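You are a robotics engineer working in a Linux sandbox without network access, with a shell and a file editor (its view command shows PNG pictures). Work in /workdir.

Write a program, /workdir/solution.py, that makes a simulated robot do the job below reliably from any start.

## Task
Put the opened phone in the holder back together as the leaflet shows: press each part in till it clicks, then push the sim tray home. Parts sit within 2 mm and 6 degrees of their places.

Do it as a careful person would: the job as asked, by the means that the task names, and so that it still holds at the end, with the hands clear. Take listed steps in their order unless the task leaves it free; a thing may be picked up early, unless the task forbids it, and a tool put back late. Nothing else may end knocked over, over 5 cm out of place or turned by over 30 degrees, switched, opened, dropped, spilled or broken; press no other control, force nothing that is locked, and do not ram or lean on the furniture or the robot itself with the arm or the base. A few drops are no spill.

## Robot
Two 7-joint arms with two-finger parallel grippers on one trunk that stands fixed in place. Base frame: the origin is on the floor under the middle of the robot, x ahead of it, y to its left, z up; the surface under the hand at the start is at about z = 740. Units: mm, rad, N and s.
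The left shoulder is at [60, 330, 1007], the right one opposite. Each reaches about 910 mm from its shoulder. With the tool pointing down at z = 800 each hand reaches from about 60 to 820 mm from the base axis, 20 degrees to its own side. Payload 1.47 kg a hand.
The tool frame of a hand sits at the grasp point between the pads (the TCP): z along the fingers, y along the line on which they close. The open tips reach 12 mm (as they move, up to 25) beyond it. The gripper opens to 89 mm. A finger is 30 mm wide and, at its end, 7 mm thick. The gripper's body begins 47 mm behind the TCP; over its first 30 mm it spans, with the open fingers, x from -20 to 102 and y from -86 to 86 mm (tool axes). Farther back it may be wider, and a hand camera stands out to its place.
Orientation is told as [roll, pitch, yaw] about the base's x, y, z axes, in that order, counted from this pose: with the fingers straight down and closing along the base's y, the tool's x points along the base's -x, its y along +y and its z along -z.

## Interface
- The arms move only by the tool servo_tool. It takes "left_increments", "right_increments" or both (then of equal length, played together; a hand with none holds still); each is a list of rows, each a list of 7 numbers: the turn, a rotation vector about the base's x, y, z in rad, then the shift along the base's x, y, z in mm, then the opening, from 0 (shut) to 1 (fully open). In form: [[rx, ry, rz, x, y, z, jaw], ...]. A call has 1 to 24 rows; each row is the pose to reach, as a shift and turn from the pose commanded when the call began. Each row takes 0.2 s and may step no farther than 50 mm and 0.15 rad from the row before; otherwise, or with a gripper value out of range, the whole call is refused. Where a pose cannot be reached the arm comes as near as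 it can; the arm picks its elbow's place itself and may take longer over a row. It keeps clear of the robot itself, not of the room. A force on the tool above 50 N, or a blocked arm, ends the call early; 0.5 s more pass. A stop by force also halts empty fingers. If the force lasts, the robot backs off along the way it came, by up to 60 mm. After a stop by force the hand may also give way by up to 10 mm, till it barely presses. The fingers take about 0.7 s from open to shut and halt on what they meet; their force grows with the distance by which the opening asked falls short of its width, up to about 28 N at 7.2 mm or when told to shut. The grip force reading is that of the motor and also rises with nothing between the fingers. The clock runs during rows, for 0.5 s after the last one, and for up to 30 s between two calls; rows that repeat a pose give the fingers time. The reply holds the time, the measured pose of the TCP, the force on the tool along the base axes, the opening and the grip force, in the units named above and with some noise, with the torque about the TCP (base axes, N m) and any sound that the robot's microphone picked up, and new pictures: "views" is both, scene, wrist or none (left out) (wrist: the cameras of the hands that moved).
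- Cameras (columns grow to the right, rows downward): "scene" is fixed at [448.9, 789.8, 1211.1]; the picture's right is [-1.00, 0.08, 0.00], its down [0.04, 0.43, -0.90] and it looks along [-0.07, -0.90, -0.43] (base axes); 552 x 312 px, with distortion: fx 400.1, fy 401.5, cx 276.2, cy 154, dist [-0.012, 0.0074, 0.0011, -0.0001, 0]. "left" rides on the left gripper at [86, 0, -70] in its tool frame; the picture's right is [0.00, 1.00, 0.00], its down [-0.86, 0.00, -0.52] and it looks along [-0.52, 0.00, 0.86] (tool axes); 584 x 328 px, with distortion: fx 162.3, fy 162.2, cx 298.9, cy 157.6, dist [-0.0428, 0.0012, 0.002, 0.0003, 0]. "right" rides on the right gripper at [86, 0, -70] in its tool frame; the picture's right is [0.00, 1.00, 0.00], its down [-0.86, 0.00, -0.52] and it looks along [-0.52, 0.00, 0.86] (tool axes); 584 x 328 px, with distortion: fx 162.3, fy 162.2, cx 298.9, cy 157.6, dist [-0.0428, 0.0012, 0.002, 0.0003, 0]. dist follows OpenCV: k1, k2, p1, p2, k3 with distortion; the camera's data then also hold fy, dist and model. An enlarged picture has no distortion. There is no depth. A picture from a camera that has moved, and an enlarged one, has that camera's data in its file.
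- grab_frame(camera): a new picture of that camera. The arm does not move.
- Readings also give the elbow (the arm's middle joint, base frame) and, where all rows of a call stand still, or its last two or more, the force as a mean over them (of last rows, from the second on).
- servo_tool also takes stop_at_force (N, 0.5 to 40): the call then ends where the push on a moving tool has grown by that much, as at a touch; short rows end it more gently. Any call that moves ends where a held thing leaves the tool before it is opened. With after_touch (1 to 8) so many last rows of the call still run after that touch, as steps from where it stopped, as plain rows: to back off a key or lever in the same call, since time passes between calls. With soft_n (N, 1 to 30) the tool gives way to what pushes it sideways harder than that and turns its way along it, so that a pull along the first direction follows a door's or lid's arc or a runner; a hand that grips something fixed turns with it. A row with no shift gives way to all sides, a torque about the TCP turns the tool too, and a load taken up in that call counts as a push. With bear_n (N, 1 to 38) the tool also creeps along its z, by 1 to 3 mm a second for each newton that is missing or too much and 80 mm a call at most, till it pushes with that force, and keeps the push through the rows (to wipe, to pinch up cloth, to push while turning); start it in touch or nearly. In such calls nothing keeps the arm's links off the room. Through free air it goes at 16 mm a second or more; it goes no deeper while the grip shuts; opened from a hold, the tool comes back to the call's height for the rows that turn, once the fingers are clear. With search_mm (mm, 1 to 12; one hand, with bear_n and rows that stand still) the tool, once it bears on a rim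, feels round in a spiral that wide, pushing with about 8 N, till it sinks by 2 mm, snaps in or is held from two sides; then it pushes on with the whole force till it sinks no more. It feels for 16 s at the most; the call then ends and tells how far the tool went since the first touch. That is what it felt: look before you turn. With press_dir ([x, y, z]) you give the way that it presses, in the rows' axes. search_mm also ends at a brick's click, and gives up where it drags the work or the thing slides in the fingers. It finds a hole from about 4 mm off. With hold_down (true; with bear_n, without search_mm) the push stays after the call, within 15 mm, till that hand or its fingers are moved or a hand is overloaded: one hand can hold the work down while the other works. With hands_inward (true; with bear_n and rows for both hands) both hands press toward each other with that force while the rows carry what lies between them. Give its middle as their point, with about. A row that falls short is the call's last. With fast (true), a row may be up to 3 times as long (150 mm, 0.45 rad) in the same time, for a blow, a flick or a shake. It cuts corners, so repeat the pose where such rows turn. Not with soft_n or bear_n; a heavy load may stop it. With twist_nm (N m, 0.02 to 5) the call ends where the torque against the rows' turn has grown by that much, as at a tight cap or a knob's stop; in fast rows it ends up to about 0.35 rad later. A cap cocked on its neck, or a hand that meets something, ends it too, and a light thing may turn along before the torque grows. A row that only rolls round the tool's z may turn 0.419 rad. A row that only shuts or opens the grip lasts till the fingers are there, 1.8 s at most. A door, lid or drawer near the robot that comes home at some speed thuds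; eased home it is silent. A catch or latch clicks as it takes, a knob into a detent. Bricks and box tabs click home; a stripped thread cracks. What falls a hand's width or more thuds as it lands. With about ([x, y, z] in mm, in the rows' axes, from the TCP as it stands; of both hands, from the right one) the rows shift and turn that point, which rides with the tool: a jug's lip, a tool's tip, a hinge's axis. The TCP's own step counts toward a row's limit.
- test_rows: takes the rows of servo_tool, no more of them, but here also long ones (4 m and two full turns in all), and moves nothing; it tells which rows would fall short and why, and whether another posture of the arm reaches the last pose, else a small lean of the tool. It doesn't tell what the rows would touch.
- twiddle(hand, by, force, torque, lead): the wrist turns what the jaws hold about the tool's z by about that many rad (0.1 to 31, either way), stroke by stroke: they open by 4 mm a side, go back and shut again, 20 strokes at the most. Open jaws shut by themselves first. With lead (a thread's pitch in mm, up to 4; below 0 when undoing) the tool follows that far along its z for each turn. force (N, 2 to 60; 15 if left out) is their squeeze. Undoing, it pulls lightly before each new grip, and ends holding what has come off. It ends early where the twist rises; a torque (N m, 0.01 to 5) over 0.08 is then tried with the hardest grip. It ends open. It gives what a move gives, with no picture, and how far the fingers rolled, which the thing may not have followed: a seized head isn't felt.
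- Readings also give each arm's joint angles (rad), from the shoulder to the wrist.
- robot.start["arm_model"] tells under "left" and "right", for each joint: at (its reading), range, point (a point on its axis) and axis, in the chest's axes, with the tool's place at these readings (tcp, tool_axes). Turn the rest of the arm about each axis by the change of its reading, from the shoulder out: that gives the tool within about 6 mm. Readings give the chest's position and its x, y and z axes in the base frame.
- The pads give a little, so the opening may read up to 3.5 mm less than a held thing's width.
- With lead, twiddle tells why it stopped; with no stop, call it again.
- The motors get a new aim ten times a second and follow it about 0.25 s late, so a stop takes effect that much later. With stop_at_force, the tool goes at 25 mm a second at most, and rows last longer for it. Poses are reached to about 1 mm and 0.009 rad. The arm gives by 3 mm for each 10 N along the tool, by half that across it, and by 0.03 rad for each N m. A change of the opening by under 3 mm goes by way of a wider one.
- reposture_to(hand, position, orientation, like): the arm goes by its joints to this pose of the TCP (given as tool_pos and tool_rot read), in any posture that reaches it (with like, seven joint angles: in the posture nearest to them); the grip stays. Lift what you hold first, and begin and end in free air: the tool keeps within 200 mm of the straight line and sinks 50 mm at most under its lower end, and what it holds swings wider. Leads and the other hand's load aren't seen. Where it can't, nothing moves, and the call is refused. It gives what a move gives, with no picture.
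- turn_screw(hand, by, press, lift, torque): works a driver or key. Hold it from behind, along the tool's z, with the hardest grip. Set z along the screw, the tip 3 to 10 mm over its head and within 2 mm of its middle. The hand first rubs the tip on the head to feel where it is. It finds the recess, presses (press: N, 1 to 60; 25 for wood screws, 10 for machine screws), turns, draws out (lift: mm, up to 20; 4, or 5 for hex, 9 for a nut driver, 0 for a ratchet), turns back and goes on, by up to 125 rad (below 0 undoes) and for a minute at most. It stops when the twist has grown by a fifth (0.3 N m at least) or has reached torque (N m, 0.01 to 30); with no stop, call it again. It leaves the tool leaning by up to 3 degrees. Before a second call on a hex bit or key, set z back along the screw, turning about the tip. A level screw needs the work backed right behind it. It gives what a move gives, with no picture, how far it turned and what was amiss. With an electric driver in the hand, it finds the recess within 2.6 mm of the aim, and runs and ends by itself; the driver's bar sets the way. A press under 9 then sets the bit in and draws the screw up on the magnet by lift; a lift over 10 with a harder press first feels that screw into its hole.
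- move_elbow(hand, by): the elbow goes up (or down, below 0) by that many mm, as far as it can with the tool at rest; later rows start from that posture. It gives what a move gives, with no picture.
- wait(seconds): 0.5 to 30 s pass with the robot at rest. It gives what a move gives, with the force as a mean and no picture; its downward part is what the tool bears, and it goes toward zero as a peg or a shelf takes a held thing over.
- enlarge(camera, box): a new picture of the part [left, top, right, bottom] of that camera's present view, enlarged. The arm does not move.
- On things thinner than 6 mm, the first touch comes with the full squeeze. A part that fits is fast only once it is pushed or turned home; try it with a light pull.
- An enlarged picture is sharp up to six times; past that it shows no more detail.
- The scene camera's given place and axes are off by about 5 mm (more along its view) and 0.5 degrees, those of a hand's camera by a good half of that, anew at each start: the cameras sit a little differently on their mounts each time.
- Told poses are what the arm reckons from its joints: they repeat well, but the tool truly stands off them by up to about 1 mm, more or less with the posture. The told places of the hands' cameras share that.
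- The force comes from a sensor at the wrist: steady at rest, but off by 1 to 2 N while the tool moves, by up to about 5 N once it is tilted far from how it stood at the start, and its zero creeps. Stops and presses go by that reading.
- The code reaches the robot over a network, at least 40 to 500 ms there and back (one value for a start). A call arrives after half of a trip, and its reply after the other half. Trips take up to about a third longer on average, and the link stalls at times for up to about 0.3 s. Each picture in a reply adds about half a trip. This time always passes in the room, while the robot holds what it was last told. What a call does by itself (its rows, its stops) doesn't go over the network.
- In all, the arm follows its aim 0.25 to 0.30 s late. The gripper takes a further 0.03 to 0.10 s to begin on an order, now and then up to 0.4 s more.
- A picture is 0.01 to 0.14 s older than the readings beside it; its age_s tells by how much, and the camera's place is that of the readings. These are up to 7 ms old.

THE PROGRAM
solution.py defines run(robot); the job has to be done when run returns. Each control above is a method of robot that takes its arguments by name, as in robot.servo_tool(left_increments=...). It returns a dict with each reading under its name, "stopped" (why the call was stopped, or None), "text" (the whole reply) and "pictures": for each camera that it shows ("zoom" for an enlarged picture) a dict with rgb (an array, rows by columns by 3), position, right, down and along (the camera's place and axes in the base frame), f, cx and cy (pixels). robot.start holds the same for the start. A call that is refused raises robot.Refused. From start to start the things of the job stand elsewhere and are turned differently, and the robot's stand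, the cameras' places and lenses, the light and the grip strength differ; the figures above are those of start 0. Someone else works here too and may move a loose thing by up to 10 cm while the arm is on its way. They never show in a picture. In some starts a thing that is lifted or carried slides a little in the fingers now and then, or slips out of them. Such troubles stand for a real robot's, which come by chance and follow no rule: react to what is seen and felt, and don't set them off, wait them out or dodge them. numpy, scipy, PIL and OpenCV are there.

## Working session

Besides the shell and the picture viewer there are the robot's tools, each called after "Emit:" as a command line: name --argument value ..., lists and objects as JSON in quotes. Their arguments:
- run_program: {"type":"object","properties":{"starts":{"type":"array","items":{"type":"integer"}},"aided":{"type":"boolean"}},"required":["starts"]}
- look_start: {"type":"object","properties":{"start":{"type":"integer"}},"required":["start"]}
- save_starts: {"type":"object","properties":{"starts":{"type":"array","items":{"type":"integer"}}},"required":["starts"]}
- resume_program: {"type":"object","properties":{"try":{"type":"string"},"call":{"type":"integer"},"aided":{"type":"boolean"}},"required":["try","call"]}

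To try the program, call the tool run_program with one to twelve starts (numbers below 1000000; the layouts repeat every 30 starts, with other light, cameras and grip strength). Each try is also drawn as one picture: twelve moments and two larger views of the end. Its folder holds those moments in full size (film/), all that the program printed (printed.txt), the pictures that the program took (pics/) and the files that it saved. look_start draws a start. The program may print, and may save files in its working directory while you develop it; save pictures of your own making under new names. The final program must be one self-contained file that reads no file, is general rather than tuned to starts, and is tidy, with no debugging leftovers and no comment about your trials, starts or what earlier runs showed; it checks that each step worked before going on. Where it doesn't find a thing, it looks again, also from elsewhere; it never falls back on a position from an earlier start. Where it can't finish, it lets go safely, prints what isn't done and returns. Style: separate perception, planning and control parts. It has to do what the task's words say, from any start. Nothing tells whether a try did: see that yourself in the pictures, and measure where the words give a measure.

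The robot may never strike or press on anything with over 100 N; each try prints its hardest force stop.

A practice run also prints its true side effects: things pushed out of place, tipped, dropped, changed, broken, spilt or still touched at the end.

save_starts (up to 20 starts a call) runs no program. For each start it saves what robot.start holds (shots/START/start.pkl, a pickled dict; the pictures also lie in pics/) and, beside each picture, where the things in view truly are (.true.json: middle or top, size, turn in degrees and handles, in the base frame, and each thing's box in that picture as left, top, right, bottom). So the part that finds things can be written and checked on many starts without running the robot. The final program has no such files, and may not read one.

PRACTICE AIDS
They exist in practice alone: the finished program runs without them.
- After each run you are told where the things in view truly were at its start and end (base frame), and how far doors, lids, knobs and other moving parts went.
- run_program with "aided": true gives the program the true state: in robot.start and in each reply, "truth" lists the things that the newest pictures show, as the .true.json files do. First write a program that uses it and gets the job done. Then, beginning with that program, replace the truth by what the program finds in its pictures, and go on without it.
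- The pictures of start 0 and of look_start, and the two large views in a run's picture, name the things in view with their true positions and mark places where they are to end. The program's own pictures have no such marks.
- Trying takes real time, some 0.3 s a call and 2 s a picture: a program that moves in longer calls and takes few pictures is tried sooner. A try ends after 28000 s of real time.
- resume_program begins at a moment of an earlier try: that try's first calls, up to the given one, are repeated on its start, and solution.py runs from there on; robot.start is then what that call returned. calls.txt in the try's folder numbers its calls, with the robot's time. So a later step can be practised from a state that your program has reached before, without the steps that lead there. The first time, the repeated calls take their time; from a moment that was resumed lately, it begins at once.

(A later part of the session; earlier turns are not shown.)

```bash
cd /workdir; cat src/g*
```

```text
# ---------------------------------------------------------------------------------------------------------------------
# Planning
# ---------------------------------------------------------------------------------------------------------------------

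FINGER = 15.0  # half the width of a finger
OPEN = 88.8    # the widest opening
LEANS = np.radians(np.arange(0, 35, 2))
PRESS_LEAN = 0.35
NEAR = 12.0    # from how far off a part is drawn into its place
GIVE = 0.36    # how far the arm gives for each newton that it presses with
STEEPEST = 1.12  # how far the hand may lean near the ground
PINCH_LEANS = np.radians([48, 38, 0, -30, 56, 63, 10, -10])

# hand:  the hand's pose in the part's frame
# width: the part's width between the pads
# slack: how far short of that pose the fingers may come to rest, when they are to go down till they touch
Grip = namedtuple("Grip", "hand width slack")


class Trouble(Exception):
    """A step that did not work."""


class Slipped(Trouble):
    """A part that has left the fingers. Whatever they still grip is something else."""


class Lost(Trouble):
    """A part that a search did not find."""


class Jammed(Trouble):
    """A step that another attempt would not mend."""


def tip_depth(gap):
    """How far the fingertips reach beyond the TCP."""
    return np.interp(gap, [0, 8.1, 18.1, 35.9, 58.1, 75.8, OPEN], [24.3, 24.9, 25.1, 24.1, 21.3, 16.8, 12.2])


CORNER = np.array([0.5 - FINGER, 0, -tip_depth(0)])  # the corner of the shut fingertips that feels and presses


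def hand_points(gap):
    """Points on the fingers, under the gripper's body and round the wrist."""
    section = [(x, 0) for x in range(-15, 16, 3)] + list(product((-FINGER, 0, FINGER), range(4, 45, 5)))
    fingers = [(x, side * (gap / 2 + share * (6.5 + up / 3.5)), up - tip_depth(gap))
               for x, up in section for side in (-1, 1) for share in (0.1, 0.55, 1)]
    body = list(product(np.linspace(-102, 20, 7), np.linspace(-86, 86, 9), [47]))
    wrist = [(75 * np.cos(angle), 75 * np.sin(angle), 150) for angle in np.arange(12) * np.pi / 6]
    return np.array(fingers + body + wrist)


def box_points(shape, scale=1.0, margin=0.0, count=2):
    """A grid over the underside and the top of the box round a shape."""
    u, v = (np.linspace(-1, 1, count) * (scale * half + margin) for half in shape.half)
    return np.array(list(product(u, v, (shape.heights.min(), shape.heights.max()))))


class Relief:
    """A map, in cells of 1 mm, of how high the things stand that the hands have to keep clear of."""

    SPAN = 600

    def __init__(self, phone, mat, side, fitted, waiting):
        self.phone, self.corner, self.table = phone, phone.origin[:2] - self.SPAN, phone.origin[2] - PHONE_FLOOR
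        self.limit = max(phone.origin[0], mat.origin[0]) + LEAFLET
        self.map = np.full((2 * self.SPAN, 2 * self.SPAN), self.table)
        self.add(phone, HOLDER)
        self.add(mat, SHAPES[f"{side} mat"].slabs)
        for part in PARTS:
            slabs, body = SHAPES[part.name].slabs, SHAPES[part.name].body
            if part in fitted:
                self.add(phone * part.seat, slabs)
            if part.side == side:
                pedestal = body._replace(length=PEDESTAL * body.length, width=PEDESTAL * body.width, corner=0, top=0)
                self.add(mat * part.rest, slabs if part in waiting else [pedestal])
        self.map = cv2.dilate(self.map, np.ones((3, 3)))

    def cells(self, points):
        return tuple(np.clip(np.round(points[:, :2] - self.corner).astype(int), 0, 2 * self.SPAN - 1).T)

    def add(self, frame, slabs):
        size = int(max(np.hypot(abs(s.u) + s.length / 2, abs(s.v) + s.width / 2) for s in slabs)) + 1
        points = np.mgrid[-size:size + 1, -size:size + 1, :1].reshape(3, -1).T + frame.origin
        owner = slab_at(slabs, frame.read(points)[:, :2])
        cells, tops = self.cells(points[owner >= 0]), np.array([s.top for s in slabs])[owner[owner >= 0]]
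        self.map[cells] = np.maximum(self.map[cells], frame.origin[2] + tops)

    def height(self, points):
        return self.map[self.cells(np.atleast_2d(points))]

    def bears(self, points):
        """Whether a thing of these points may rest there: neither in the air nor under the table."""
        return (points[:, 2] - self.height(points)).min() < 8 and points[:, 2].min() > self.table - 8

    def sighted(self, eye, point):
        """Where the line of sight through a point comes down to a thing that lies on the relief."""
        heights = self.phone.origin[2] + np.arange(15, -PHONE_FLOOR, -1)
        line = eye + np.outer((heights - eye[2]) / (point[2] - eye[2]), point - eye)
        return line[np.argmax(heights < self.height(line) + 3)]

    def hides(self, eye, points):
        """The share of the points that something hides from the eye."""
        rays = (eye - points) / (eye - points)[:, 2:]
        return np.any([self.height(points + up * rays) > points[:, 2] + up for up in range(5, 40, 2)], axis=0).mean()

    def clearance(self, hand, gap):
        """How far the hand is above everything; a hand that would stand in the leaflet has none."""
        points = hand.place(hand_points(gap))
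        beyond = points[:, 0] - self.limit - 0.4 * (points[:, 2] - self.phone.origin[2])
        return (points[:, 2] - self.height(points)).min() if beyond.max() < 0 else -np.inf


class Reach:
    """Which poses an arm takes at ease: the elbow up and a little bent, the wrist short of its stops."""

    TWIST = (0.2, 5.3)

    def __init__(self, start, side):
        model = start["arm_model"][side]
        shoulder, elbow, wrist = (np.array(model["point"][i]) for i in (1, 3, 5))
        self.shoulder = np.array(start["chest position"]) + shoulder @ np.array(start["chest axes"])
        self.length = np.linalg.norm(elbow - shoulder) + np.linalg.norm(wrist - elbow) - 12
        self.tool = abs((wrist - model["tcp"]) @ model["tool_axes"][2])
        self.offset = np.sqrt(np.sum((wrist - model["tcp"]) ** 2) - self.tool ** 2)
        self.outward = 1 if side == "left" else -1

    def bearing(self, point):
        return np.arctan2(point[1] - self.shoulder[1], point[0] - self.shoulder[0])

    def twist(self, pose):
        """How far the wrist is turned from its first stop, where the camera is on the shoulder's side."""
        return wrap(self.outward * (pose.yaw - self.bearing(pose.origin)) - 2.8) + 2.8

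    def yaw(self, pose):
        """The pose's yaw, counted within the turn that the wrist allows."""
        return self.bearing(pose.origin) + self.outward * self.twist(pose)

    def facing(self, point, yaw=0.0):
        """A level frame at the point, turned as nearly to the yaw as the wrist allows."""
        twist = np.clip(self.twist(at(*point, yaw)), self.TWIST[0] + 0.1, self.TWIST[1] - 0.1)
        return at(*point, self.bearing(point) + self.outward * twist)

    def allows(self, *poses):
        for pose in poses:
            x, y, z = pose.read(self.shoulder)
            span = np.hypot(z - self.tool, np.hypot(x, y) - self.offset)
            if span > self.length or not self.TWIST[0] < self.twist(pose) < self.TWIST[1]:
                return False
        return True

    def serves(self, pose):
        """Whether the hand can come down to the pose from above."""
        return self.allows(pose, pose.raised(25))

    def cramps(self, pose):
        """Whether the wrist would come close under the shoulder."""
        return np.hypot(*(pose.place([0, 0, self.tool]) - self.shoulder)[:2]) < 270

    def upright(self, point, yaw):
        """An upright pose at a point; nearer to the shoulder if that is out of reach, farther if the arm is cramped."""
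        away = turn(self.bearing(point))[:, 0]
        pose = self.facing(point, yaw).shifted(away * max(450 - (point - self.shoulder) @ away, 0))
        return next(filter(self.allows, (pose.shifted(-back * away) for back in range(0, 400, 5))), pose)

    def lean_to(self, spot, place, least=0.0):
        """The hand pose that brings a spot of the hand to a level frame, leaning outward no more than it must.

        A hand that is to lean by some least angle leans about its closing line alone.
        """
        toward = at(yaw=0 if least else self.bearing(place.origin) - place.yaw)
        for lean in np.maximum(LEANS, least):
            pose = place * toward * at(pitch=-lean) * toward.inverse() * at(*-np.array(spot))
            if self.serves(pose):
                return pose
        raise Trouble("it is out of reach")


def turns_of(part):
    """The turns after which a part looks as before."""
    count = part.symmetry or 8
    return [at(yaw=2 * np.pi * k / count) for k in range(count)]


def offset(part, pose, place):
    """The part's pose in the frame of a place, turned as nearly like it as its symmetry allows."""
    local = place.inverse() * pose
    rest = wrap(local.yaw, 2 * np.pi / part.symmetry) if part.symmetry else 0
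    return local * at(yaw=rest - local.yaw)


def lies_at(part, pose, place, distance, tilt):
    local = offset(part, pose, place)
    return np.hypot(*local.origin[:2]) < distance and abs(local.yaw) < 0.4 and local.tilt < tilt


def lined_up(part, local, tolerance):
    """Whether a part at that pose in its place's frame is fit to be pressed."""
    swing = UNGUIDED.get(part, min(tolerance / SHAPES[part.name].radius, 0.06))
    return np.hypot(*local.origin[:2]) < (1.4 if part is COVER else tolerance) and abs(local.yaw) < swing


def fit_to_bed(part, local):
    """Whether a finger may bring the part home from that pose in its place's frame; else it has to be taken up again.

    Under a finger a turned ribbon would click in askew, and the cover would catch on the phone's rim.
    """
    return part not in (RIBBON, COVER) or lined_up(part, local, NEAR)


def sits(part, local):
    """Whether a part may stay at that pose in its place's frame. As it clicks it is drawn in, but not turned."""
    return np.hypot(*local.origin[:2]) < (1.8 if part is COVER else 3) and abs(local.yaw) < 0.095


def grips_of(part):
    """The ways to take a part from its pedestal, the best first. Leaning fingers hold it near their low corner."""
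    body = SHAPES[part.name].body
    leans = LEANS[LEANS > 0.5] if part is RIBBON else LEANS
    for half_turn, lean, quarters, sign in product((0, 2), leans, part.grips, (-1, 1)):
        width = body.length if quarters % 2 else body.width
        hold = at(*part.hold, (quarters + half_turn) * QUARTER)
        if part is not TRAY:
            hand = hold * at(pitch=sign * lean) * at(-sign * (FINGER - 3) * (lean > 0))
        elif half_turn == 0 and lean < 0.25:
            hand = (hold * at(-FINGER) * at(pitch=sign * lean) * at(FINGER)).raised(sign * lean * FINGER + lean * 5)
        else:
            continue
        yield Grip(hand * at(z=tip_depth(width)), width, 0)


def plan_grip(reach, part, pose, goal):
    """A grip with which the arm reaches both the part on its pedestal and the pose where it is let go."""
    for grip in grips_of(part):
        if reach.serves(pose * grip.hand) and reach.serves(goal * grip.hand):
            return grip
    raise Trouble("no grip reaches both the part and its place")


def pinches_of(reach, relief, part, pose):
    """The ways to take a part that lies anyhow, by the low corners of the fingers; the best come first."""
    shape = SHAPES[part.name]
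    body = shape.body
    thickness = body.top - body.bottom
    depth = max(thickness + 1, 3.8)
    yaws = np.arange(4) * QUARTER if part.symmetry else np.arange(8) * QUARTER / 2
    astride = abs(relief.phone.read(pose.origin)[1]) < 6
    capping = part is COVER and astride and lies_at(part, pose, relief.phone, 60, 0.15)
    shares = (0, 0.35, -0.35, 0.65, -0.65) if part.symmetry else (0,)
    if part is RIBBON and pose.tilt > QUARTER:  # on its back, only its plugs stand up
        shares = (0.95, -0.95)
    elif part is RIBBON and pose.origin[2] < relief.table + 7:  # they give the best hold on flat ground
        shares = (0.95, -0.95, *shares)
    for share, lean, yaw in product(shares, PINCH_LEANS, yaws):
        length, width = abs(turn(yaw)[:2, :2].T @ [body.length, body.width]) if part.symmetry else [body.width] * 2
        middle = (pose.levelled() if capping else pose) * at(body.u, body.v, body.bottom + thickness / 2, yaw)
        across = middle.axes[:, 1]
        if abs(across[2]) > 0.5 or np.ptp(pose.place(shape.outline) @ across) > min(width + 1, OPEN - 9):
            continue
        ahead = np.cross(across, [0, 0, 1]) / np.hypot(*across[:2])
        axes = np.column_stack([ahead, across, np.cross(ahead, across)])
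        level = Frame(middle.place([share * length / 2, 0, 0]), axes)
        corner = at(-np.sign(lean) * FINGER, 0, tip_depth(width))
        hand = level * at(z=thickness / 2 - depth) * at(pitch=lean) * corner
        slack = depth - (min(2.8, thickness - 0.7) if abs(lean) > 0.3 else 2.8)
        if capping:  # the fingers must not take the phone along
            hand = hand.raised(relief.phone.origin[2] + RIM - 0.7 - hand.place(-corner.origin)[2])
        opened, shut = (relief.clearance(hand, width + extra) for extra in (6, 1))
        if reach.serves(hand) and opened > -slack and shut > min(opened, 0) - 0.8:
            yield Grip(pose.inverse() * hand, width, slack)


def plan_pinches(reach, relief, part, pose, place):
    """Pinches, each with the turn of the place that it can bring the part to, or else with None."""
    pinches = list(pinches_of(reach, relief, part, pose))
    goals = [place] if part is TRAY else [place * turned for turned in turns_of(part)]
    direct = [(grip, goal) for grip in pinches for goal in goals if grip.hand.tilt < STEEPEST
              and reach.serves(goal * grip.hand) and relief.clearance(goal * grip.hand, grip.width + 2) > -7.5]
    return direct or [(grip, None) for grip in sorted(pinches, key=lambda grip: laying(part, grip.hand)[1])]


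def laying(part, hand):
    """How a part, with the hand at that pose in its frame, is laid on flat ground.

    Gives the edge on which it comes down, as a frame whose x points away from the part, and how steeply it then stands.
    """
    shape, options = SHAPES[part.name], []
    points = hand.place(hand_points(0))
    for sign in (1, -1):
        across = at(yaw=np.arctan2(-sign * hand.axes[0, 1], sign * hand.axes[1, 1]))
        hinge = across * at(across.read(shape.outline)[:, 0].max())
        for angle in np.radians(np.arange(0, 150, 3)):
            tipped = hinge * at(pitch=angle) * hinge.inverse()
            if (tipped * hand).tilt < STEEPEST and tipped.place(points)[:, 2].min() > (0 if angle > 0.6 else -5):
                options.append((hinge, angle))
                break
    return min(options, key=lambda option: option[1], default=(at(), np.pi))


def free_places(relief, part, mat, near, yaw):
    """Poses on the mat where the part would lie flat with room round it, the nearest to a point and a yaw first."""
    shape, body = SHAPES[part.name], SHAPES[f"{part.side} mat"].body
    support = np.vstack([box_points(shape, 0.5, count=5), box_points(shape, 0, 8, 3)])
    room = box_points(shape, 1, 9, 15)
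    spots = mat.place([(u, v, 0) for u in np.arange(20, body.length, 10) - body.length / 2
                       for v in np.arange(20, body.width, 10) - body.width / 2])
    for step in (0, 1, -1, 2, -2, 3, -3, 4):
        for spot in sorted(spots, key=lambda spot: np.linalg.norm((spot - near)[:2])):
            place = at(*spot[:2], relief.height(spot)[0], yaw + step * QUARTER / 2)
            under, around = (relief.height(place.place(points)) - place.origin[2] for points in (support, room))
            if under.min() > -0.5 and around.max() < 0.5 and place.origin[2] > mat.origin[2] + 2:
                yield place


def ledges(mat, part):
    """Frames at the edges of the pedestals that are empty by that part's turn, with x pointing onto the pedestal."""
    for owner, quarter in product(PARTS[:PARTS.index(part) + 1], range(4)):
        if owner.side == part.side:
            yield mat * owner.rest * at(yaw=quarter * QUARTER) * at(-PEDESTAL * SHAPES[owner.name].half[quarter % 2])


def plan_laying(reach, relief, mat, part, hand, held, gap):
    """Where to put the held part down: the hand's pose then, and the pose in which the part will come to rest.

    It is laid on the mat, right side up. Where the hand cannot turn it that far, it is stood on its edge, to be
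    pinched anew; that takes a ledge, for the fingers to reach down beside. Failing that, it is laid on its back.
    """
    def options():
        if thickness > 2.5 and angle > np.arctan2(2 * np.linalg.norm(hinge.origin), thickness + 1) - 0.1:
            for steep, ledge in product(QUARTER + np.array([0, 0.08, 0.16]), list(ledges(mat, part))):
                yield *(ledge * at(2.5, pitch=pitch) * hinge.inverse() for pitch in (steep, QUARTER)), 0.5
        for place in free_places(relief, part, mat, hand.origin, relief.phone.yaw):
            yield place * hinge * at(pitch=angle) * hinge.inverse(), place, 0.5 if angle > 0.6 else 5
        for place in free_places(relief, part, mat, hand.origin, relief.phone.yaw):
            yield *[place.raised(thickness) * OVER] * 2, 5

    hinge, angle = laying(part, held.inverse())
    thickness = SHAPES[part.name].body.top - SHAPES[part.name].body.bottom
    for released, place, overlap in options():
        goal = released * held.inverse()
        if goal.tilt < 1.3 and reach.serves(goal) and not reach.cramps(goal):
            again = (laying(part, grip.hand)[1] < 0.8 for grip in pinches_of(reach, relief, part, place))
            if relief.clearance(goal, gap + 8) > -overlap and (abs(place.tilt - QUARTER) > 0.1 or any(again)):
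                return goal, place
    raise Trouble("there is no room to lay it down")


def pushing_hands(points, way):
    """Poses of the shut hand with a corner just behind some points and level with their top, to push along a frame's x."""
    points = way.read(points)
    for aside, roll, pitch in product((0, 6, -6), (0, 0.3, -0.3), (-PRESS_LEAN, PRESS_LEAN, 0.6)):
        x, _, z = points[abs(points[:, 1] - aside) < 7].T
        if len(x):
            corner = way * at(x.min() - 4, aside, z[x < x.min() + 2].max(), roll=roll) * at(yaw=np.pi * (pitch < 0))
            yield corner * at(pitch=pitch) * at(-np.sign(pitch) * FINGER, 0, tip_depth(0))


def shoves_along(reach, relief, shape, pose, way):
    """The pushes along a level frame's x, ever longer, for which both the fingers and the part have room."""
    def free(run):
        ahead = inner + run * way.axes[:, 0]
        return np.all(relief.height(ahead) < ahead[:, 2] + step) and ahead[:, 0].max() < relief.limit - 50

    inner, shoves = pose.place(box_points(shape, 1, -2, 15)), []
    step = 1.5 + max((relief.height(inner) - inner[:, 2]).max(), 0)
    runs = list(takewhile(free, range(5, 100, 5)))
    for hand in pushing_hands(pose.place(box_points(shape, count=15)), way):
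        overlap, found = min(relief.clearance(hand, 0), 6), []
        for run in runs:
            shift = (run + 4) * way.axes[:, 0]
            overlap = min(overlap, relief.clearance(hand.shifted(shift), 0))
            if overlap < 0.8 or not reach.serves(hand) or not reach.serves(hand.shifted(shift)):
                break
            if run % 15 == 10 or run == runs[-1]:
                found.append((hand.raised(-overlap), shift))
        shoves = max(shoves, found, key=len)
        if len(shoves) >= min(len(runs) // 3, 3) and shoves:
            break
    return shoves


def plan_shoves(reach, relief, part, pose):
    """The ways to push a part to where it can be pinched, or else toward the robot: the hand's pose and the shift."""
    def merit(shift):
        pinches = len(list(islice(pinches_of(reach, relief, part, pose.shifted(shift)), 4)))
        return 20 * pinches - np.linalg.norm(shift) / 5 if pinches else -shift[0] / 20 - 5

    shape, level = SHAPES[part.name], pose.axes[:, np.argmin(abs(pose.axes[2, :2]))]
    middle, rated = pose.place(box_points(shape)).mean(0), []
    for eighth, yaw in product(range(8), (np.arctan2(level[1], level[0]), relief.phone.yaw)):
        if eighth % 2 == 0 or yaw == relief.phone.yaw:
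            shoves = shoves_along(reach, relief, shape, pose, at(*middle, yaw + eighth * QUARTER / 2))
            rated += sorted(((merit(shove[1]), shove) for shove in shoves), key=lambda entry: -entry[0])[:1]
    return [shove for _, shove in sorted(rated, key=lambda entry: -entry[0])]
```

```bash
cd /workdir; cat src/j*; cat src/k*
```

```text
# ---------------------------------------------------------------------------------------------------------------------
# The job: handling the parts
# ---------------------------------------------------------------------------------------------------------------------

SQUEEZE = {"vibration motor": 6, "battery": 3.5, "cover": 4}  # else 2.5; a firm grip keeps the round motor level
ATTEMPTS = 14
SLOT_SEARCH = sorted(product((0, 1.1, -1.1), (0, 0.4, -0.4, 0.8, -0.8, 1.3, -1.3)),  # along the phone, and up
                     key=lambda step: np.hypot(0.7 * step[0], step[1]))


class Handler(Finder):
    """Grips, carries, lays down, draws along and presses the part."""

    def reach_for(self, pose, grip):
        """Lower the open fingers round the part, after a last look at it. Gives its pose."""
        arm, part = self.arm, self.part
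        up = np.cross(np.cross((pose * grip.hand).axes[:, 1], [0, 0, 1]), (pose * grip.hand).axes[:, 1])
        rise = 16 - min(part.hold[2] + 3, 0) + self.shape.radius * np.sin(pose.tilt)
        self.go((pose * grip.hand).shifted(rise * up), grip.width + 14)
        view = arm.look(at(*pose.origin), self.shape.radius + 5)
        match = locate(view, self.shape, pose, 4, 0.05 if part.symmetry else 0, (1, 1, 0.02, 1e-3, 1e-3, 0.05))
        note("before grip", part.name, match, view, pose)
        if match.score > 0.6 - 0.12 * (not grip.slack) and match.colour > 0.45:
            pose = match.pose
        elif not grip.slack:
            raise Trouble("it is no longer where it was")
        hand = pose * grip.hand
        above = hand.shifted(up * (grip.slack and grip.slack + 2))
        if arm.move(above, pace=3.5, opening=grip.width + 7, stop_at_force=3):
            raise Trouble("the fingers met something on their way down")
        if grip.slack:
            arm.feel(hand.origin - arm.aim.origin)
            note("* pinch short by", (arm.pose.origin - hand.origin) @ up, "slack", grip.slack)
        else:
            arm.settle(hand, (0.6, 0.6, 0.5))
        return pose

    def lift(self, grip, held):
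        arm, low = self.arm, self.arm.aim
        note("grip", arm.gap, arm.read("grip_force"), round(np.degrees(grip.hand.tilt)))
        self.held = held
        arm.move(*(low.raised(up) for up in (4, 8, 20)), pace=12, rest=0)
        if not arm.holds(grip.width):
            if arm.grips:
                arm.move(low.raised(1), pace=4, stop_at_force=3)
            raise Slipped("it did not stay in the fingers")

    def see_gripped(self, guess, sag):
        """A picture of the part between the fingers, and its pose there."""
        view = self.arm.look(guess, self.shape.radius + 3)
        match = locate(view, self.shape, guess, 4, 0, (2, 2, sag, 0.1, 0.2, 0.05))
        note("gripped", self.part.name, match, view, guess)
        if match.score < 0.5:
            raise Trouble("it is not to be seen between the fingers")
        return view, match.pose

    def shut_flat(self, pose, grip):
        """Shut the fingers on the part, again and again till it does not tip. Gives its picture and its pose."""
        for _ in range(6):
            self.arm.ease_fingers(grip.width - SQUEEZE.get(self.part.name, 2.5))
            view, seen = self.see_gripped(pose, 3)
            if abs(seen.axes[:, 2] @ self.arm.pose.axes[:, 1]) < 0.045:
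                return view, seen
            self.arm.ease_fingers(grip.width + 4)
        raise Trouble("it tips over in the fingers")

    def pick(self, pose, grip):
        pose = self.reach_for(pose, grip)
        if self.part is MOTOR and not grip.slack:  # held tipped, it would be flung aside when let go
            self.shut_flat(pose, grip)
        else:
            self.arm.ease_fingers(grip.width - SQUEEZE.get(self.part.name, 2.5) - (1.2 if grip.slack else 0))
        held = self.arm.pose.inverse() * pose
        held.origin[1] = grip.hand.inverse().origin[1]
        self.lift(grip, held)

    def release(self):
        arm = self.arm
        self.held = None
        arm.ease_fingers(arm.gap + 5)
        arm.move(arm.aim.raised(4), arm.aim.raised(30), pace=16)

    def approach(self, hand):
        """Carry the part to a hand pose in the phone's frame, and measure the phone from there or from aside."""
        for aside in (0, 30, 60, 90, 120):
            stand = hand.shifted([0, aside * self.reach.outward, aside / 4])
            marks = self.marks_in_sight(stand, stand * self.held, self.arm.gap)
            if marks and self.reach.allows(self.phone * stand):
                self.go(self.phone * stand)
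                if self.refresh_phone(marks):
                    break
        if not self.arm.is_at(self.phone * hand, 6):
            self.go(self.phone * hand)

    def set_down(self, grip, place):
        """Line the held part up over a place, lower it till it or the fingers touch, and let it go.

        Leaning fingers stop short over a pocket: their corner would spring the parts beside it.
        """
        arm = self.arm
        self.see_in_hand(grip)
        now = arm.pose * self.held
        over = at(*place.origin[:2], now.origin[2] - 3, place.yaw)
        hand = over * self.held.inverse()
        if now.tilt < 0.06 or not self.reach.allows(hand, hand.raised(-10)):
            hand = over * now.levelled().inverse() * arm.pose
        arm.move(hand, pace=4, stop_at_force=4)
        aim, drop = hand, over.origin[2] - place.origin[2] + 3
        if grip.slack and self.part not in (RIBBON, COVER, TRAY):
            drop = min(drop - 5, self.relief().clearance(hand, arm.gap + 5) - 1.2)
        for _ in range(4):
            touched = arm.feel([0, 0, hand.origin[2] - drop - arm.aim.origin[2]], 1.5)
            miss = (arm.pose.origin - hand.origin) * [1, 1, 0]
            note("down", bool(arm.reply["stopped"]), miss, (arm.pose * self.held).origin[2] - place.origin[2])
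            if not arm.holds(grip.width):
                raise Slipped("it left the fingers")
            if np.linalg.norm(miss) < 0.4:
                break
            aim = aim.shifted(-0.3 * miss)
            arm.move(Frame([*aim.origin[:2], arm.pose.origin[2] + 3], hand.axes), pace=4)
        if grip.slack and touched:
            arm.move(arm.aim.raised(0.7))
        self.release()

    def lay_down(self):
        """Put the held part down on the mat, as nearly right side up as the hand can turn it."""
        arm = self.arm
        hand, place = plan_laying(self.reach, self.relief(), self.mat, self.part, arm.pose, self.held, arm.gap)
        note("* lay down", place, np.degrees(place.tilt), np.degrees((hand * self.held).tilt), "hand", hand, np.degrees(hand.tilt))
        self.go(hand.raised(18))
        arm.move(hand.raised(7), pace=4, stop_at_force=4)
        arm.feel([0, 0, -12], 1.5)
        note("* touched", arm.pose.origin - hand.origin, arm.gap)
        self.whereabouts = place
        self.release()

    def drag(self, spot, shift, swing=0.0, force=4.0):
        """Bear with a fingertip on a spot of a part that lies in the phone, and draw and turn the part with it."""
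        arm = self.arm
        self.touch(spot, 4.5)
        pressed, pivot = arm.aim.raised(-GIVE * force), at(*spot)
        lag = (0.4 + 0.07 * force) * shift / max(np.linalg.norm(shift), 1)
        goal = pivot.shifted(shift + lag) * at(yaw=swing) * pivot.inverse() * pressed
        arm.move(pressed, goal, pace=1.5, stop_at_force=force + 6)
        note("* dragged", force, shift, np.degrees(swing), arm.read("wrist_force"), bool(arm.reply["stopped"]))
        arm.move(arm.aim.raised(2 + GIVE * force), arm.aim.raised(14 + GIVE * force), pace=12, rest=0)

    def shove(self, hand, shift):
        """Lower the shut fingers to just above the ground at that pose, and push what lies before them by the shift."""
        arm = self.arm
        self.go(hand.raised(20), 0)
        if arm.move(hand.raised(3), pace=4, stop_at_force=4):
            raise Trouble("the fingers met something on their way down")
        start = arm.aim.raised(0.5) if arm.feel([0, 0, -4]) else hand.raised(0.7)
        stuck = arm.move(start, start.shifted(shift), pace=4, stop_at_force=8) and arm.is_at(start, 12)
        note("* shoved", shift, arm.pose.origin - start.origin, arm.read("wrist_force"))
        back = arm.aim.shifted(-5 * shift / np.linalg.norm(shift))
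        arm.move(back, back.raised(12), pace=8, rest=0)
        if stuck:
            raise Trouble("it is stuck")

    def press(self, part, forces=(5, 9)):
        """Press on a part in the phone, harder each time, till it clicks."""
        arm, owed = self.arm, self.progress.owed
        crown = (self.phone * part.seat).place(part.crown)
        self.touch(crown + [0, 0, 1], 4, 3)
        note("press", 3, arm.pose.place(CORNER)[2] - crown[2], self.progress.owed)
        for force in forces:
            if self.progress.owed < max(owed, 1):
                break
            arm.feel([0, 0, -3 - 0.7 * force], force)
            note("press", force, arm.pose.place(CORNER)[2] - crown[2], self.progress.owed)
        arm.move(arm.aim.raised(12), pace=6, rest=0)

    def let_go(self, slipped=False):
        """After a mishap, empty the hand where that does no harm."""
        arm = self.arm
        if self.held and arm.grips and not slipped:
            with suppress(Trouble):
                self.lay_down()
            if self.held and arm.grips:
                arm.feel([0, 0, self.table - arm.pose.origin[2]], 2, 4)
        if self.held:
            self.whereabouts, self.held = (arm.pose * self.held).levelled(), None
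        arm.move(arm.aim, opening=arm.gap + 5, rest=3)
        arm.move(arm.aim.raised(2), rest=0)


class Fitter(Handler):
    """Brings one part after another home, whatever happens to it on the way."""

    def fit(self, part):
        self.part, self.whereabouts, self.beddings, self.pushes = part, None, 0, []
        failures = losses = 0
        self.progress.owed, self.progress.pops = int(part is not TRAY), 0
        if part is COVER:  # it will hide the phone
            self.face_seat()
            self.refresh_phone(phone_with(self.progress.fitted))
        for _ in range(ATTEMPTS):
            try:
                if self.advance(self.find(failures), failures):
                    self.progress.fitted.append(part)
                    return
                failures = 0
            except Trouble as trouble:
                note("RETRY", trouble)
                reason, failures, losses = trouble, failures + 1, losses + isinstance(trouble, Lost)
                if losses == 2 or isinstance(trouble, Jammed):
                    raise
                self.let_go(isinstance(trouble, Slipped))
        raise Trouble(reason if failures else "it does not come to lie as it should")

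    def find(self, failures):
        """The part's pose. A quick look serves where it lies on its pedestal or in its place; else it is hunted for."""
        part, last, pose = self.part, self.whereabouts, None
        if last is None or failures % 3 != 2 and lies_at(part, last, self.mat * part.rest, 3, 0.08):
            pose = self.find_on_mat()
            if pose:
                self.overviews[PARTS.index(part)] = self.overlook()
                note("overview", part.name, self.overviews[PARTS.index(part)])
        elif failures % 3 != 2 and part is not TRAY and lies_at(part, last, self.seat, NEAR, 0.1):
            pose = self.find_in_phone(last.yaw)
        elif not failures and abs(last.tilt - QUARTER) < 0.1:
            pose = self.confirm(self.shape, last)
        self.whereabouts = pose or self.hunt((last or self.mat * part.rest).origin)
        return self.whereabouts

    def advance(self, pose, failures):
        """Take the next step with the part at that pose, another one after each failure. Tells whether it is home."""
        part = self.part
        if part is not TRAY and lies_at(part, pose, self.seat, NEAR, 0.6):
            local, self.beddings = offset(part, pose, self.seat), self.beddings + 1
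            stubborn = self.beddings % 3 == 0 and not (lined_up(part, local, 1) and local.tilt < 0.05)
            if self.progress.owed <= 0 or fit_to_bed(part, local) and not stubborn:
                self.bed_in(pose, *((0.6, (5, 9, 15)) if self.beddings > 1 else (1.5, (5, 9))))
                return True
        rest = self.mat * part.rest
        if lies_at(part, pose, rest, 5, 0.08) and abs(pose.origin[2] - rest.origin[2]) < 3 and failures % 3 != 2:
            pose = rest * offset(part, pose, rest)
            if part is TRAY:
                return self.fit_tray(pose)
            plans = [(plan_grip(self.reach, part, pose, self.seat), self.seat)]
        else:
            plans = plan_pinches(self.reach, self.relief(), part, pose, rest if part is TRAY else self.seat)
        if not plans or failures % 5 == 4:
            self.dislodge(pose)
            return False
        grip, place = plans[3 * max(failures - 1, 0) % len(plans)]
        if grip.slack:
            note("* pinch", len(plans), np.degrees((pose * grip.hand).tilt), pose * grip.hand, "to", place)
        self.pick(pose, grip)
        self.deliver(grip, place)
        return False

    def dislodge(self, pose):
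        """Push the part to where the fingers can get at it, in another way each time that it has stayed put."""
        futile = sum(np.linalg.norm(pose.origin - point) < 2.5 for point in self.pushes)
        self.pushes.append(pose.origin)
        shoves = plan_shoves(self.reach, self.relief(), self.part, pose)
        if shoves:
            self.shove(*shoves[futile % len(shoves)])
        elif futile < 2 and np.all(abs(self.phone.read(pose.origin)) < (80, 38, 14)):
            inward = (self.phone.origin - pose.origin) * [1, 1, 0]
            self.drag(pose.place(box_points(self.shape, 0)).max(0), 12 * inward / np.linalg.norm(inward))
        else:
            raise Trouble("the fingers cannot get at it")

    def deliver(self, grip, place):
        """Take the held part to its place in the phone, or the sim tray to its pedestal, or lay it down."""
        if place is None:
            self.lay_down()
        elif self.part is TRAY:
            self.go((place * grip.hand).raised(14))
            self.set_down(grip, place)
            self.whereabouts = None
        else:
            seat = self.phone.inverse() * place
            self.approach((seat * grip.hand).raised(14))
            self.set_down(grip, self.phone * seat * at(*MISS.pop(self.part.name, ())))
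            self.whereabouts = self.phone * seat

    def draw_in(self, pose, tolerance):
        """Bring a part that lies near its place into it."""
        part = self.part
        for force in (4, 4, 5, 7, None):
            local = offset(part, pose, self.seat).levelled()
            self.whereabouts = at(*self.seat.origin, pose.yaw - local.yaw)
            if self.progress.owed <= 0 or lined_up(part, local, tolerance) or sits(part, local) and not force:
                return
            if not force or not fit_to_bed(part, local):
                raise Trouble("it does not slide into its place")
            spot = (self.seat * local).place(part.crown)
            shift = (self.seat.place(part.crown) - spot) * [1, 1, 0]
            if part is RIBBON and np.linalg.norm(shift) > 6:  # stop short, to see whether it has turned
                shift *= 1 - 4 / np.linalg.norm(shift)
            self.drag(spot, shift, -local.yaw, force)
            pose = self.find_in_phone(self.whereabouts.yaw)
            if pose is None:
                raise Trouble("it has gone astray")

    def bed_in(self, pose, tolerance, forces):
        """Bring the part into its place and press it till it clicks."""
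        part = self.part
        self.draw_in(pose, tolerance)
        self.press(part, forces)
        self.refasten()
        if self.progress.owed > 0:
            raise Trouble("it does not click")
        if part in UNGUIDED:
            looks = (self.find_in_phone(self.whereabouts.yaw) for _ in range(3))
            if not any(pose and sits(part, offset(part, pose, self.seat)) for pose in looks):
                raise Jammed("it has clicked in askew")

    def refasten(self):
        """Press again what has been heard to spring out, beginning with the parts nearest to the one in work."""
        def distance(part):
            apart = abs(part.seat.read(self.part.seat.origin)[:2]) - SHAPES[part.name].half
            return np.linalg.norm(np.maximum(apart, 0))

        for part in sorted(reversed(self.progress.fitted), key=distance):
            if 0 < self.progress.owed <= self.progress.pops:
                self.press(part)

    # --- the sim tray

    def grip_tray(self, pose, grip):
        """Grip the tray flat and lift it. Gives how far off the camera is when it judges its distance by its size."""
        pose = self.reach_for(pose, grip)
        view, seen = self.shut_flat(pose, grip)
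        flat = view.slide(seen, pose.origin[2])
        bias = (flat.origin - seen.origin) @ self.arm.pose.axes
        self.lift(grip, self.arm.pose.inverse() * flat)
        return bias

    def feel_cover(self, grip):
        """The height of the phone's floor, by a touch on the cover with the tips that reach below the held tray."""
        arm = self.arm
        tips = [[x, 0, -tip_depth(grip.width)] for x in (-FINGER, FINGER)]
        hand = self.phone * at(TRAY.seat.origin[0]) * grip.hand
        hand = hand.raised(self.phone.origin[2] + COVER_TOP - hand.place(tips)[:, 2].min())
        self.go(hand.raised(9))
        arm.move(hand.raised(4), pace=4, stop_at_force=4)
        if not arm.feel([0, 0, -8]):
            raise Trouble("the fingers did not feel the cover")
        return arm.pose.place(tips)[:, 2].min() - COVER_TOP

    def slide_in(self, grip, bias):
        """Feed the held tray into its slot till the fingers are nearly at the phone. Gives its pose there."""
        def feed(distance, force):
            arm.feel(distance * inward, force)
            note("slot", mouth.read((arm.pose * self.held).origin), arm.read("wrist_force"))
            return mouth.read((arm.pose * self.held).origin)[1]

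        arm = self.arm
        floor = self.feel_cover(grip)
        self.approach(MOUTH * at(0, -8) * self.held.inverse())
        note("floor felt - seen", floor - self.phone.origin[2])
        self.phone = at(*self.phone.origin[:2], floor, self.phone.yaw)
        seen = self.see_gripped(arm.pose * self.held.shifted(-bias), 1)[1]
        self.held = (arm.pose.inverse() * seen).shifted(bias)
        mouth, inward = self.phone * MOUTH, self.phone.axes[:, 1]
        for aside, height in SLOT_SEARCH:
            hand = mouth * at(aside, -4, height) * self.held.inverse()
            arm.move(hand, pace=4)
            arm.settle(hand, (0.35, 1, 0.2), hop=-3 * inward)
            depth = feed(11, 1.5)
            for _ in range(2):
                if 1.2 < depth < 5:  # caught on the edge of the floor inside
                    arm.move(arm.aim.shifted(-0.7 * inward).raised(0.35))
                    depth = feed(5, 3)
            if depth > 5 and feed(13.5 - depth, 3) > 10:
                return arm.pose * self.held
            arm.move(arm.aim.shifted(-(mouth.read((arm.pose * self.held).origin)[1] + 4) * inward), pace=3)
            if not arm.holds(grip.width):
                raise Trouble("it left the fingers")
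        raise Trouble("it does not enter its slot")

    def push_tray(self, height, lean, force):
        """Push on the end of the tray, lightly: a hard push at the phone's side would spring the cover."""
        arm, inward = self.arm, self.phone.axes[:, 1]
        hand = self.phone * at(TRAY.seat.origin[0], -SIDE - 22, height, -QUARTER, max(lean, 0.3)) * at(*-CORNER)
        self.go(hand, 0)
        arm.settle(hand, (2, 2, 0.3), hop=-3 * inward)
        arm.feel(25 * inward, force, 1.2)
        note("pushed", -SIDE - self.phone.read(arm.pose.place(CORNER))[1], self.phone.read(arm.pose.place(CORNER))[2] - height)
        arm.move(arm.aim.shifted(-20 * inward), pace=8)

    def see_overhang(self):
        slot = self.phone * at(TRAY.seat.origin[0], -SIDE - 8)
        self.face(slot.origin, 55)
        view = self.arm.look(slot, 24)
        note("* overhang", "-", view, tray_overhang(view, self.phone), dict(phone=(self.phone.origin, self.phone.axes)))
        return tray_overhang(view, self.phone)

    def fit_tray(self, pose):
        arm = self.arm
        grip = plan_grip(self.reach, TRAY, pose, self.phone * MOUTH * at(0, 15))
        tray = self.slide_in(grip, self.grip_tray(pose, grip))
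        height, self.held, self.whereabouts = self.phone.read(tray.origin)[2] - 0.3, None, tray
        arm.ease_fingers(grip.width + 8)
        arm.move(*(arm.aim.shifted(-back * self.phone.axes[:, 1]) for back in (6, 20)), pace=8)
        if self.see_overhang() < 6:
            raise Trouble("it did not stay in its slot")
        for force, lower in ((3, 0), (3, 0.7), (4, 0), (6, 0.7), (9, 0)):
            self.refasten()
            self.push_tray(height - lower, grip.hand.tilt, force)
            if self.see_overhang() < 0.8 and self.progress.owed <= 0:
                return True
        raise Jammed("it does not go home")


def assemble(hands):
    for hand in hands.values():
        hand.arm.unwind(hand.rest)
        hand.park()
    working = None
    for side, part in [(side, None) for side in hands] + [(part.side, part) for part in PARTS]:
        if working and working is not hands[side]:
            working.park()
        working = hands[side]
        if part:
            working.fit(part)
        else:
            working.measure_phone()


def run(robot):
    progress = Progress()
    hands = {side: Fitter(robot, side, progress) for side in ("right", "left")}
    try:
        assemble(hands)
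        print("The phone is back together.")
    except Trouble as trouble:
        undone = [part.name for part in PARTS if part not in progress.fitted]
        print(f"Stopped at the {undone[0]}: {trouble}. Not done: {', '.join(undone)}.")
    for hand in hands.values():
        with suppress(Trouble):
            hand.let_go()
            hand.park()
```

```bash
cd /workdir; cat src/c*; cat tail_t.py; cat tail_m.py; cat tail_d.py; cat final.py
```

```text
# ---------------------------------------------------------------------------------------------------------------------
# The phone, the mats and the parts
# ---------------------------------------------------------------------------------------------------------------------

Slab = namedtuple("Slab", "u v length width corner bottom top colour")

SILVER, BLACK, WHITE, COPPER = (185, 176, 170), (50, 50, 53), (240, 235, 238), (200, 128, 98)
TEAL, SLATE, BLUE, GREY = (75, 160, 162), (70, 70, 72), (70, 140, 205), (150, 148, 152)

LOOKS = {
    "main board": [
        (0, 0, 33, 46, 1, 0, 1, (52, 100, 68)), (3.6, 11.5, 21.5, 19.1, 0, 1.1, 2.05, SILVER),
        (5.3, -11, 18.6, 20, 0, 1.1, 2.05, SILVER), (5, -9.5, 10.1, 11.1, 0, 2.15, 2.15, COPPER),
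        (-13.4, 14.4, 2.55, 9.3, 0, 1.35, 1.35, SILVER), (-13.4, -12.05, 2.2, 7.35, 0, 1.35, 1.35, SILVER)],
    "large camera": [
        (0, 0, 14.9, 14.9, 0.3, 0, 3.9, SILVER), (0, 0, 12, 12, 6, 4.2, 4.9, BLACK),
        (0, 0, 4.2, 4.2, 2.1, 5.15, 5.15, SILVER), (0, 0, 3, 3, 1.5, 5.15, 5.15, BLACK)],
    "small camera": [
        (0, 0, 11.9, 11.9, 0.3, 0, 3.6, (195, 150, 75)), (0, 0, 9.6, 9.6, 4.8, 3.85, 4.5, BLACK),
        (0, 0, 3.4, 3.4, 1.7, 4.75, 4.75, SILVER), (0, 0, 2.4, 2.4, 1.2, 4.75, 4.75, BLACK)],
    "earpiece": [(0, 0, 7, 16, 0.3, 0, 3.15, BLACK), (0, 0, 3.8, 12.2, 1.9, 3.5, 3.5, COPPER)],
    "vibration motor": [(0, 0, 10, 10, 5, 0, 3, (150, 140, 140)), (0, 0, 8.1, 8.1, 4.05, 3.6, 3.6, (210, 62, 60))],
    "charging board": [
        (0, 0, 18, 30, 1, 0, 1.1, (62, 82, 128)), (-3, 8, 8.1, 10.1, 0, 1.3, 3.1, SILVER),
        (-5.3, -4.55, 7.3, 8.7, 0.8, 1.7, 3.75, SILVER), (5.5, 0, 3.7, 9.9, 0, 1.2, 3.3, BLACK),
        (5.5, 0, 2.55, 8.4, 0, 3.4, 3.4, SILVER)],
    "loudspeaker": [
        (0, 0, 18, 20, 0.8, 0, 3.95, (62, 63, 68)), (2.4, 0, 9.2, 14.1, 1.5, 4.5, 4.5, SILVER),
        (-6.5, 0, 3.15, 14.15, 0, 4.5, 4.5, WHITE)],
    "battery": [
        (0, 0, 77.6, 57.8, 0.5, 0, 3.5, (185, 180, 180)), (36.4, 0, 4.8, 57.6, 0, 4.2, 4.2, (215, 168, 45)),
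        (36, -22.1, 6, 6, 0, 4.3, 4.3, BLACK)],
    "ribbon": [
        (0, 0, 98.1, 12.1, 0, 0.1, 0.3, (195, 120, 60)), (46.7, 0, 4, 10.1, 0, 0.35, 0.35, SILVER),
        (-46.7, 0, 4, 10.1, 0, 0.35, 0.35, SILVER)],
    "shield": [
        (4, 0, 24, 44, 2, 0.6, 0.9, (66, 66, 70)), (-10.5, 13, 11, 18, 1, 0.6, 0.9, (66, 66, 70)),
        *[(u, v, 2.9, 2.9, 1.45, 1, 1, SILVER) for u in (13, -5) for v in (19.05, -19.6)]],
    "cover": [(0, 0, 158, 75, 9, 0, 3, (55, 160, 165)), (56.7, 25.5, 37.3, 18, 7, 4, 4.8, BLACK)],
    "sim tray": [
        (0, 0, 15, 27.4, 1, 0, 1.35, (85, 158, 158)), (0, 5, 8.9, 12.3, 0.5, 1.35, 1.35, WHITE),
        (0, 5, 7.1, 9, 1.2, 1.35, 1.35, (202, 157, 78))],
    "battery bed": [
        (-13, 0, 66, 48, 0, 0, 0, SLATE), *[(-13, v, 54.1, 8.1, 0, 0.05, 0.05, (190, 205, 230)) for v in (17, -17)]],
    "left mat": [(0, 0, 200, 210, 8, 0, 4, BLUE)],
    "right mat": [(0, 0, 240, 230, 8, 0, 4, BLUE)],
}
LOOKS["phone"] = [(0, 0, 158, 75, 9, 0, 4.5, TEAL), (0, 0, 152, 70, 6, 4.5, 0, GREY), *LOOKS["battery bed"],
                  (47.5, -10.1, 35, 48, 0, 0, 2, SLATE), (47.5, -22, 16.3, 24, 0, 2.05, 2.05, SILVER)]

TABLE = 740.0       # about where the table's top is; the heights that matter are felt
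TABLE_FRONT = 300.0  # it begins a little nearer to the robot than that
PHONE_FLOOR = 30.2  # above the table
PHONE_BACK = -2.2   # the phone's underside, the walls of its pockets and its rim, above its floor
WALL = 1.8
RIM = 5.1
COVER_TOP = 6.8

# What the hands have to keep clear of, in the frame of the phone or of a mat.
HOLDER = [Slab(u, 0, length, width, corner, 0, top, None) for u, length, width, corner, top in (
    (0, 24, 164, 0, -22), (0, 198, 122, 0, -20), (-75, 18, 86, 0, 4), (75, 18, 86, 0, 4), (0, 158, 75, 9, RIM),
    (0, 152, 70, 6, WALL), (-12.5, 77, 57, 0, 0))]
PEDESTAL = 0.8   # its size, as a share of its part's
LEAFLET = 190.0  # how far the hand may go beyond the middle of the phone or of the mat, whichever is farther

# side:     the hand that works the part, and so the mat that it lies on
# rest:     its pedestal, in the mat's frame
# seat:     its place, in the phone's frame
# symmetry: how many turns of it look alike
# grips:    the hand's yaw in its frame, the best first
# hold:     where the middle of the fingers' lower edge is when they grip it
# crown:    the point of its top that is felt and pressed
Part = namedtuple("Part", "name side rest seat symmetry grips hold crown")

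PARTS = [  # in the leaflet's order
    Part("main board", "left", at(60, 55, 14.2), at(47.5, -10.1, 2.05), 1, (1, 0), (0, 0, -3), (1, 0, 2.1)),
    Part("large camera", "left", at(60, -15, 14.2), at(66, 25.5), 4, (0, 1), (0, 0, -1.2), (0, 0, 5.1)),
    Part("small camera", "left", at(60, -70, 14.2), at(46.5, 25.5), 4, (0, 1), (0, 0, -1.5), (0, 0, 4.75)),
    Part("earpiece", "left", at(0, -70, 14.2), at(71.5, -9), 2, (1, 0), (0, 0, -1.8), (-1.2, 0, 3.45)),
    Part("vibration motor", "left", at(-60, -70, 14.2), at(-65.5, 28), 0, (1, 0), (0, 0, -0.6), (0, -1.5, 3.6)),
    Part("charging board", "left", at(-60, 55, 14.2), at(-65.5, 4.5), 1, (1, 0), (0, 0, -3.5), (0, 0, 3.3)),
    Part("loudspeaker", "left", at(-60, -15, 14.2), at(-65.5, -23.2), 1, (1, 0), (0, 0, -1), (0, 0, 4.5)),
    Part("battery", "right", at(58, 68, 14.2), at(-12.5, 0), 1, (0,), (0, 0, -1.8), (0, 0, 4.2)),
    Part("ribbon", "left", at(0, 35, 14.1, QUARTER), at(-13.4, 4.3, 4.2), 2, (0,), (0, 0, -0.6), (0, 0, 0.3)),
    Part("shield", "right", at(-30, 68, 14.2), at(46.8, -10.1, 4.8), 1, (0,), (4, 0, -3.5), (3, 0, 1)),
    Part("cover", "right", at(0, -52, 17.2), at(0, 0, 3.1), 1, (2,), (0, 0, -3), (0, 0, 3.7)),
    Part("sim tray", "right", at(-88, 72, 14.2), at(47.55, -23.8, 0.05), 1, (-1,), (0, -18, -6), (0, 0, 1.35)),
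]
MOTOR, (RIBBON, SHIELD, COVER, TRAY) = PARTS[4], PARTS[-4:]
SIDE = 37.5                         # half the phone's width
MOUTH = TRAY.seat * at(0, -27.4)    # the tray with its nose at the slot

# Parts with no pocket to guide them, and how far they may be turned when they are pressed.
UNGUIDED = {RIBBON: 0.075, SHIELD: 0.075, COVER: 0.02}
ONLY=None; DROPS={}; FLIP=[]; STOP=None
_Fitter=Fitter
class Fitter(_Fitter):
    def fit(s,part):
        if ONLY and part.name not in ONLY: return
        print('=====',part.name,'%.0f/%.0fs'%(s.arm.reply['clock'],_time.time()-_T0)); s.flip=part.name in FLIP
        try: super().fit(part); RES.append(part.name+':True')
        except Trouble as t:
            print('TROUBLE',t); RES.append(part.name+':False'); note('* TRUTH',truth_of(s,part))
            if not ONLY: raise
    def hunt(s,point):
        try: p=super().hunt(point)
        except Trouble:
            s.overlook(); note('* TRUTH',truth_of(s,s.part),point); raise
        t=truth_of(s,s.part); c=p.place(box_points(s.shape).mean(0))
        note('* found',s.phone.read(c)+[0,0,PHONE_FLOOR],'tilt %.0f'%np.degrees(p.tilt),*(('err',np.round(c-t[0]['centre']),'true tilt',t[0]['tilt']) if t else ()),'%.0fs'%(_time.time()-_T0))
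        return p
    def drop(s,f):
        a=s.arm; f,side=f if isinstance(f,tuple) else (f,0); r=s.mat*s.part.rest; e=s.seat
        now=a.aim*s.held; d=e.origin-r.origin; d[2]=0; d/=np.linalg.norm(d)
        P=at(*(r.origin+f*(e.origin-r.origin)+[side,0,0]),now.yaw+min(f,1)*wrap(e.yaw-now.yaw)*s.first)*now.levelled().inverse()*now
        s.first=0
        g=P*s.held.inverse()
        if not s.reach.allows(g): g=a.aim.shifted(P.origin-now.origin)
        g=g.raised(s.table+43-min(g.place(hand_points(0))[:,2].min(),(g*s.held).place(box_points(s.shape))[:,2].min()))
        s.go(g.shifted(-25*d)); w=a.gap+5; note('* DROP',f,side)
        try: a.play([g.shifted(k*d) for k in (-20,0,20,30,30)],[a.opening,w,w,w,w])
        except Trouble: pass
        a.opening=w
        raise Trouble('dropped on purpose')
    def lift(s,grip,held):
        super().lift(grip,held); s.first=not grip.slack
        if DROPS.get(s.part.name): s.drop(DROPS[s.part.name].pop(0))
    def advance(s,pose,failures):
        if s.flip:
            s.flip=False; s.arm.move(s.arm.aim)
            fake=pose*at(z=s.shape.body.top)*OVER
            for _ in range(2):
                grip,_=([(g,None) for g in sorted(pinches_of(s.reach,s.relief(),s.part,fake),key=lambda g:laying(s.part,g.hand)[1])]+[(0,0)])[0]
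                if not grip: raise TimeUp
                s.pick(fake,grip); s.lay_down(); fake=s.whereabouts
                if fake.tilt<1: break
            note('* FLIPPED'); s.whereabouts=fake.levelled(); return False
        return super().advance(pose,failures)
    def measure_phone(s):
        if not ONLY or any(p.side==s.arm.side and p.name in ONLY for p in PARTS): super().measure_phone()
_run=run
def run(robot):
    try: _run(robot)
    except TimeUp: RES.append('TIME UP')
    summary(); _print('real %.0f s'%(_time.time()-_T0))
import random
_run4=run
def run(robot):
    rnd=random.Random(int(robot.start['pictures']['left']['rgb'].astype(int).sum()))
    for n,lo,hi in (('ribbon',2.5,8),('shield',1.8,5)):
        r,a=rnd.uniform(lo,hi),rnd.uniform(0,6.28); MISS[n]=(round(r*np.cos(a),1),round(r*np.sin(a),1),0,-.02)
    print('MISS',MISS); _run4(robot)
# random drops of all parts, some stood on edge or flipped first
import random
STAND=[]; PD=.6; _F3=Fitter
class Fitter(_F3):
    def fit(s,part):
        s.stand=part.name in STAND; super().fit(part)
    def advance(s,pose,failures):
        if s.stand:
            s.stand=False; fake=pose*at(z=s.shape.body.top)*OVER
            grips=sorted(pinches_of(s.reach,s.relief(),s.part,fake),key=lambda g:laying(s.part,g.hand)[1])
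            if grips:
                s.pick(fake,grips[0]); s.lay_down(); note('* STOOD'); s.whereabouts=s.whereabouts.levelled().shifted([4,4,0]); raise Trouble('stood on purpose')
        return super().advance(pose,failures)
_run3=run
def run(robot):
    global ONLY
    rnd=random.Random(int(robot.start['pictures']['left']['rgb'].astype(int).sum()))
    ONLY=ONLY or [p.name for p in PARTS]
    if rnd.random()<.4: STAND.append(rnd.choice(['large camera','small camera','earpiece','loudspeaker']))
    if rnd.random()<.15: FLIP.append('ribbon')
    for p in PARTS:
        if p.name not in STAND+FLIP:
            DROPS[p.name]=[(round(rnd.uniform(.03,.97),2),round(rnd.uniform(-15,15))) for _ in range(1 if p in (MOTOR,RIBBON,COVER) else rnd.random()<PD)]
    _run3(robot)
"""Builds solution.py from src/ without the development notes."""
import ast, glob, re
text = "".join(open(f).read() for f in sorted(glob.glob("src/[a-y]_*.py")))
text = text.replace(' * at(*MISS.pop(self.part.name, ()))', '')
text = text.replace('MISS = {}\n\n\ndef note(*words):\n    pass\n\n\n', '\n')
tree, lines, drop = ast.parse(text), text.split("\n"), set()
def is_note(n): return isinstance(n, ast.Expr) and isinstance(n.value, ast.Call) and getattr(n.value.func, "id", "") == "note"
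for n in ast.walk(tree):
    if is_note(n) or isinstance(n, ast.If) and not n.orelse and all(map(is_note, n.body)):
        drop |= set(range(n.lineno - 1, n.end_lineno))
text = "\n".join(l for i, l in enumerate(lines) if i not in drop)
text = re.sub(r"\n{4,}", "\n\n\n", text)
ast.parse(text)
assert "note(" not in text and "MISS" not in text
open("solution.py", "w").write(text)
print(len(text.split("\n")), "lines; long:", [i + 1 for i, l in enumerate(text.split("\n")) if len(l) > 120])
```

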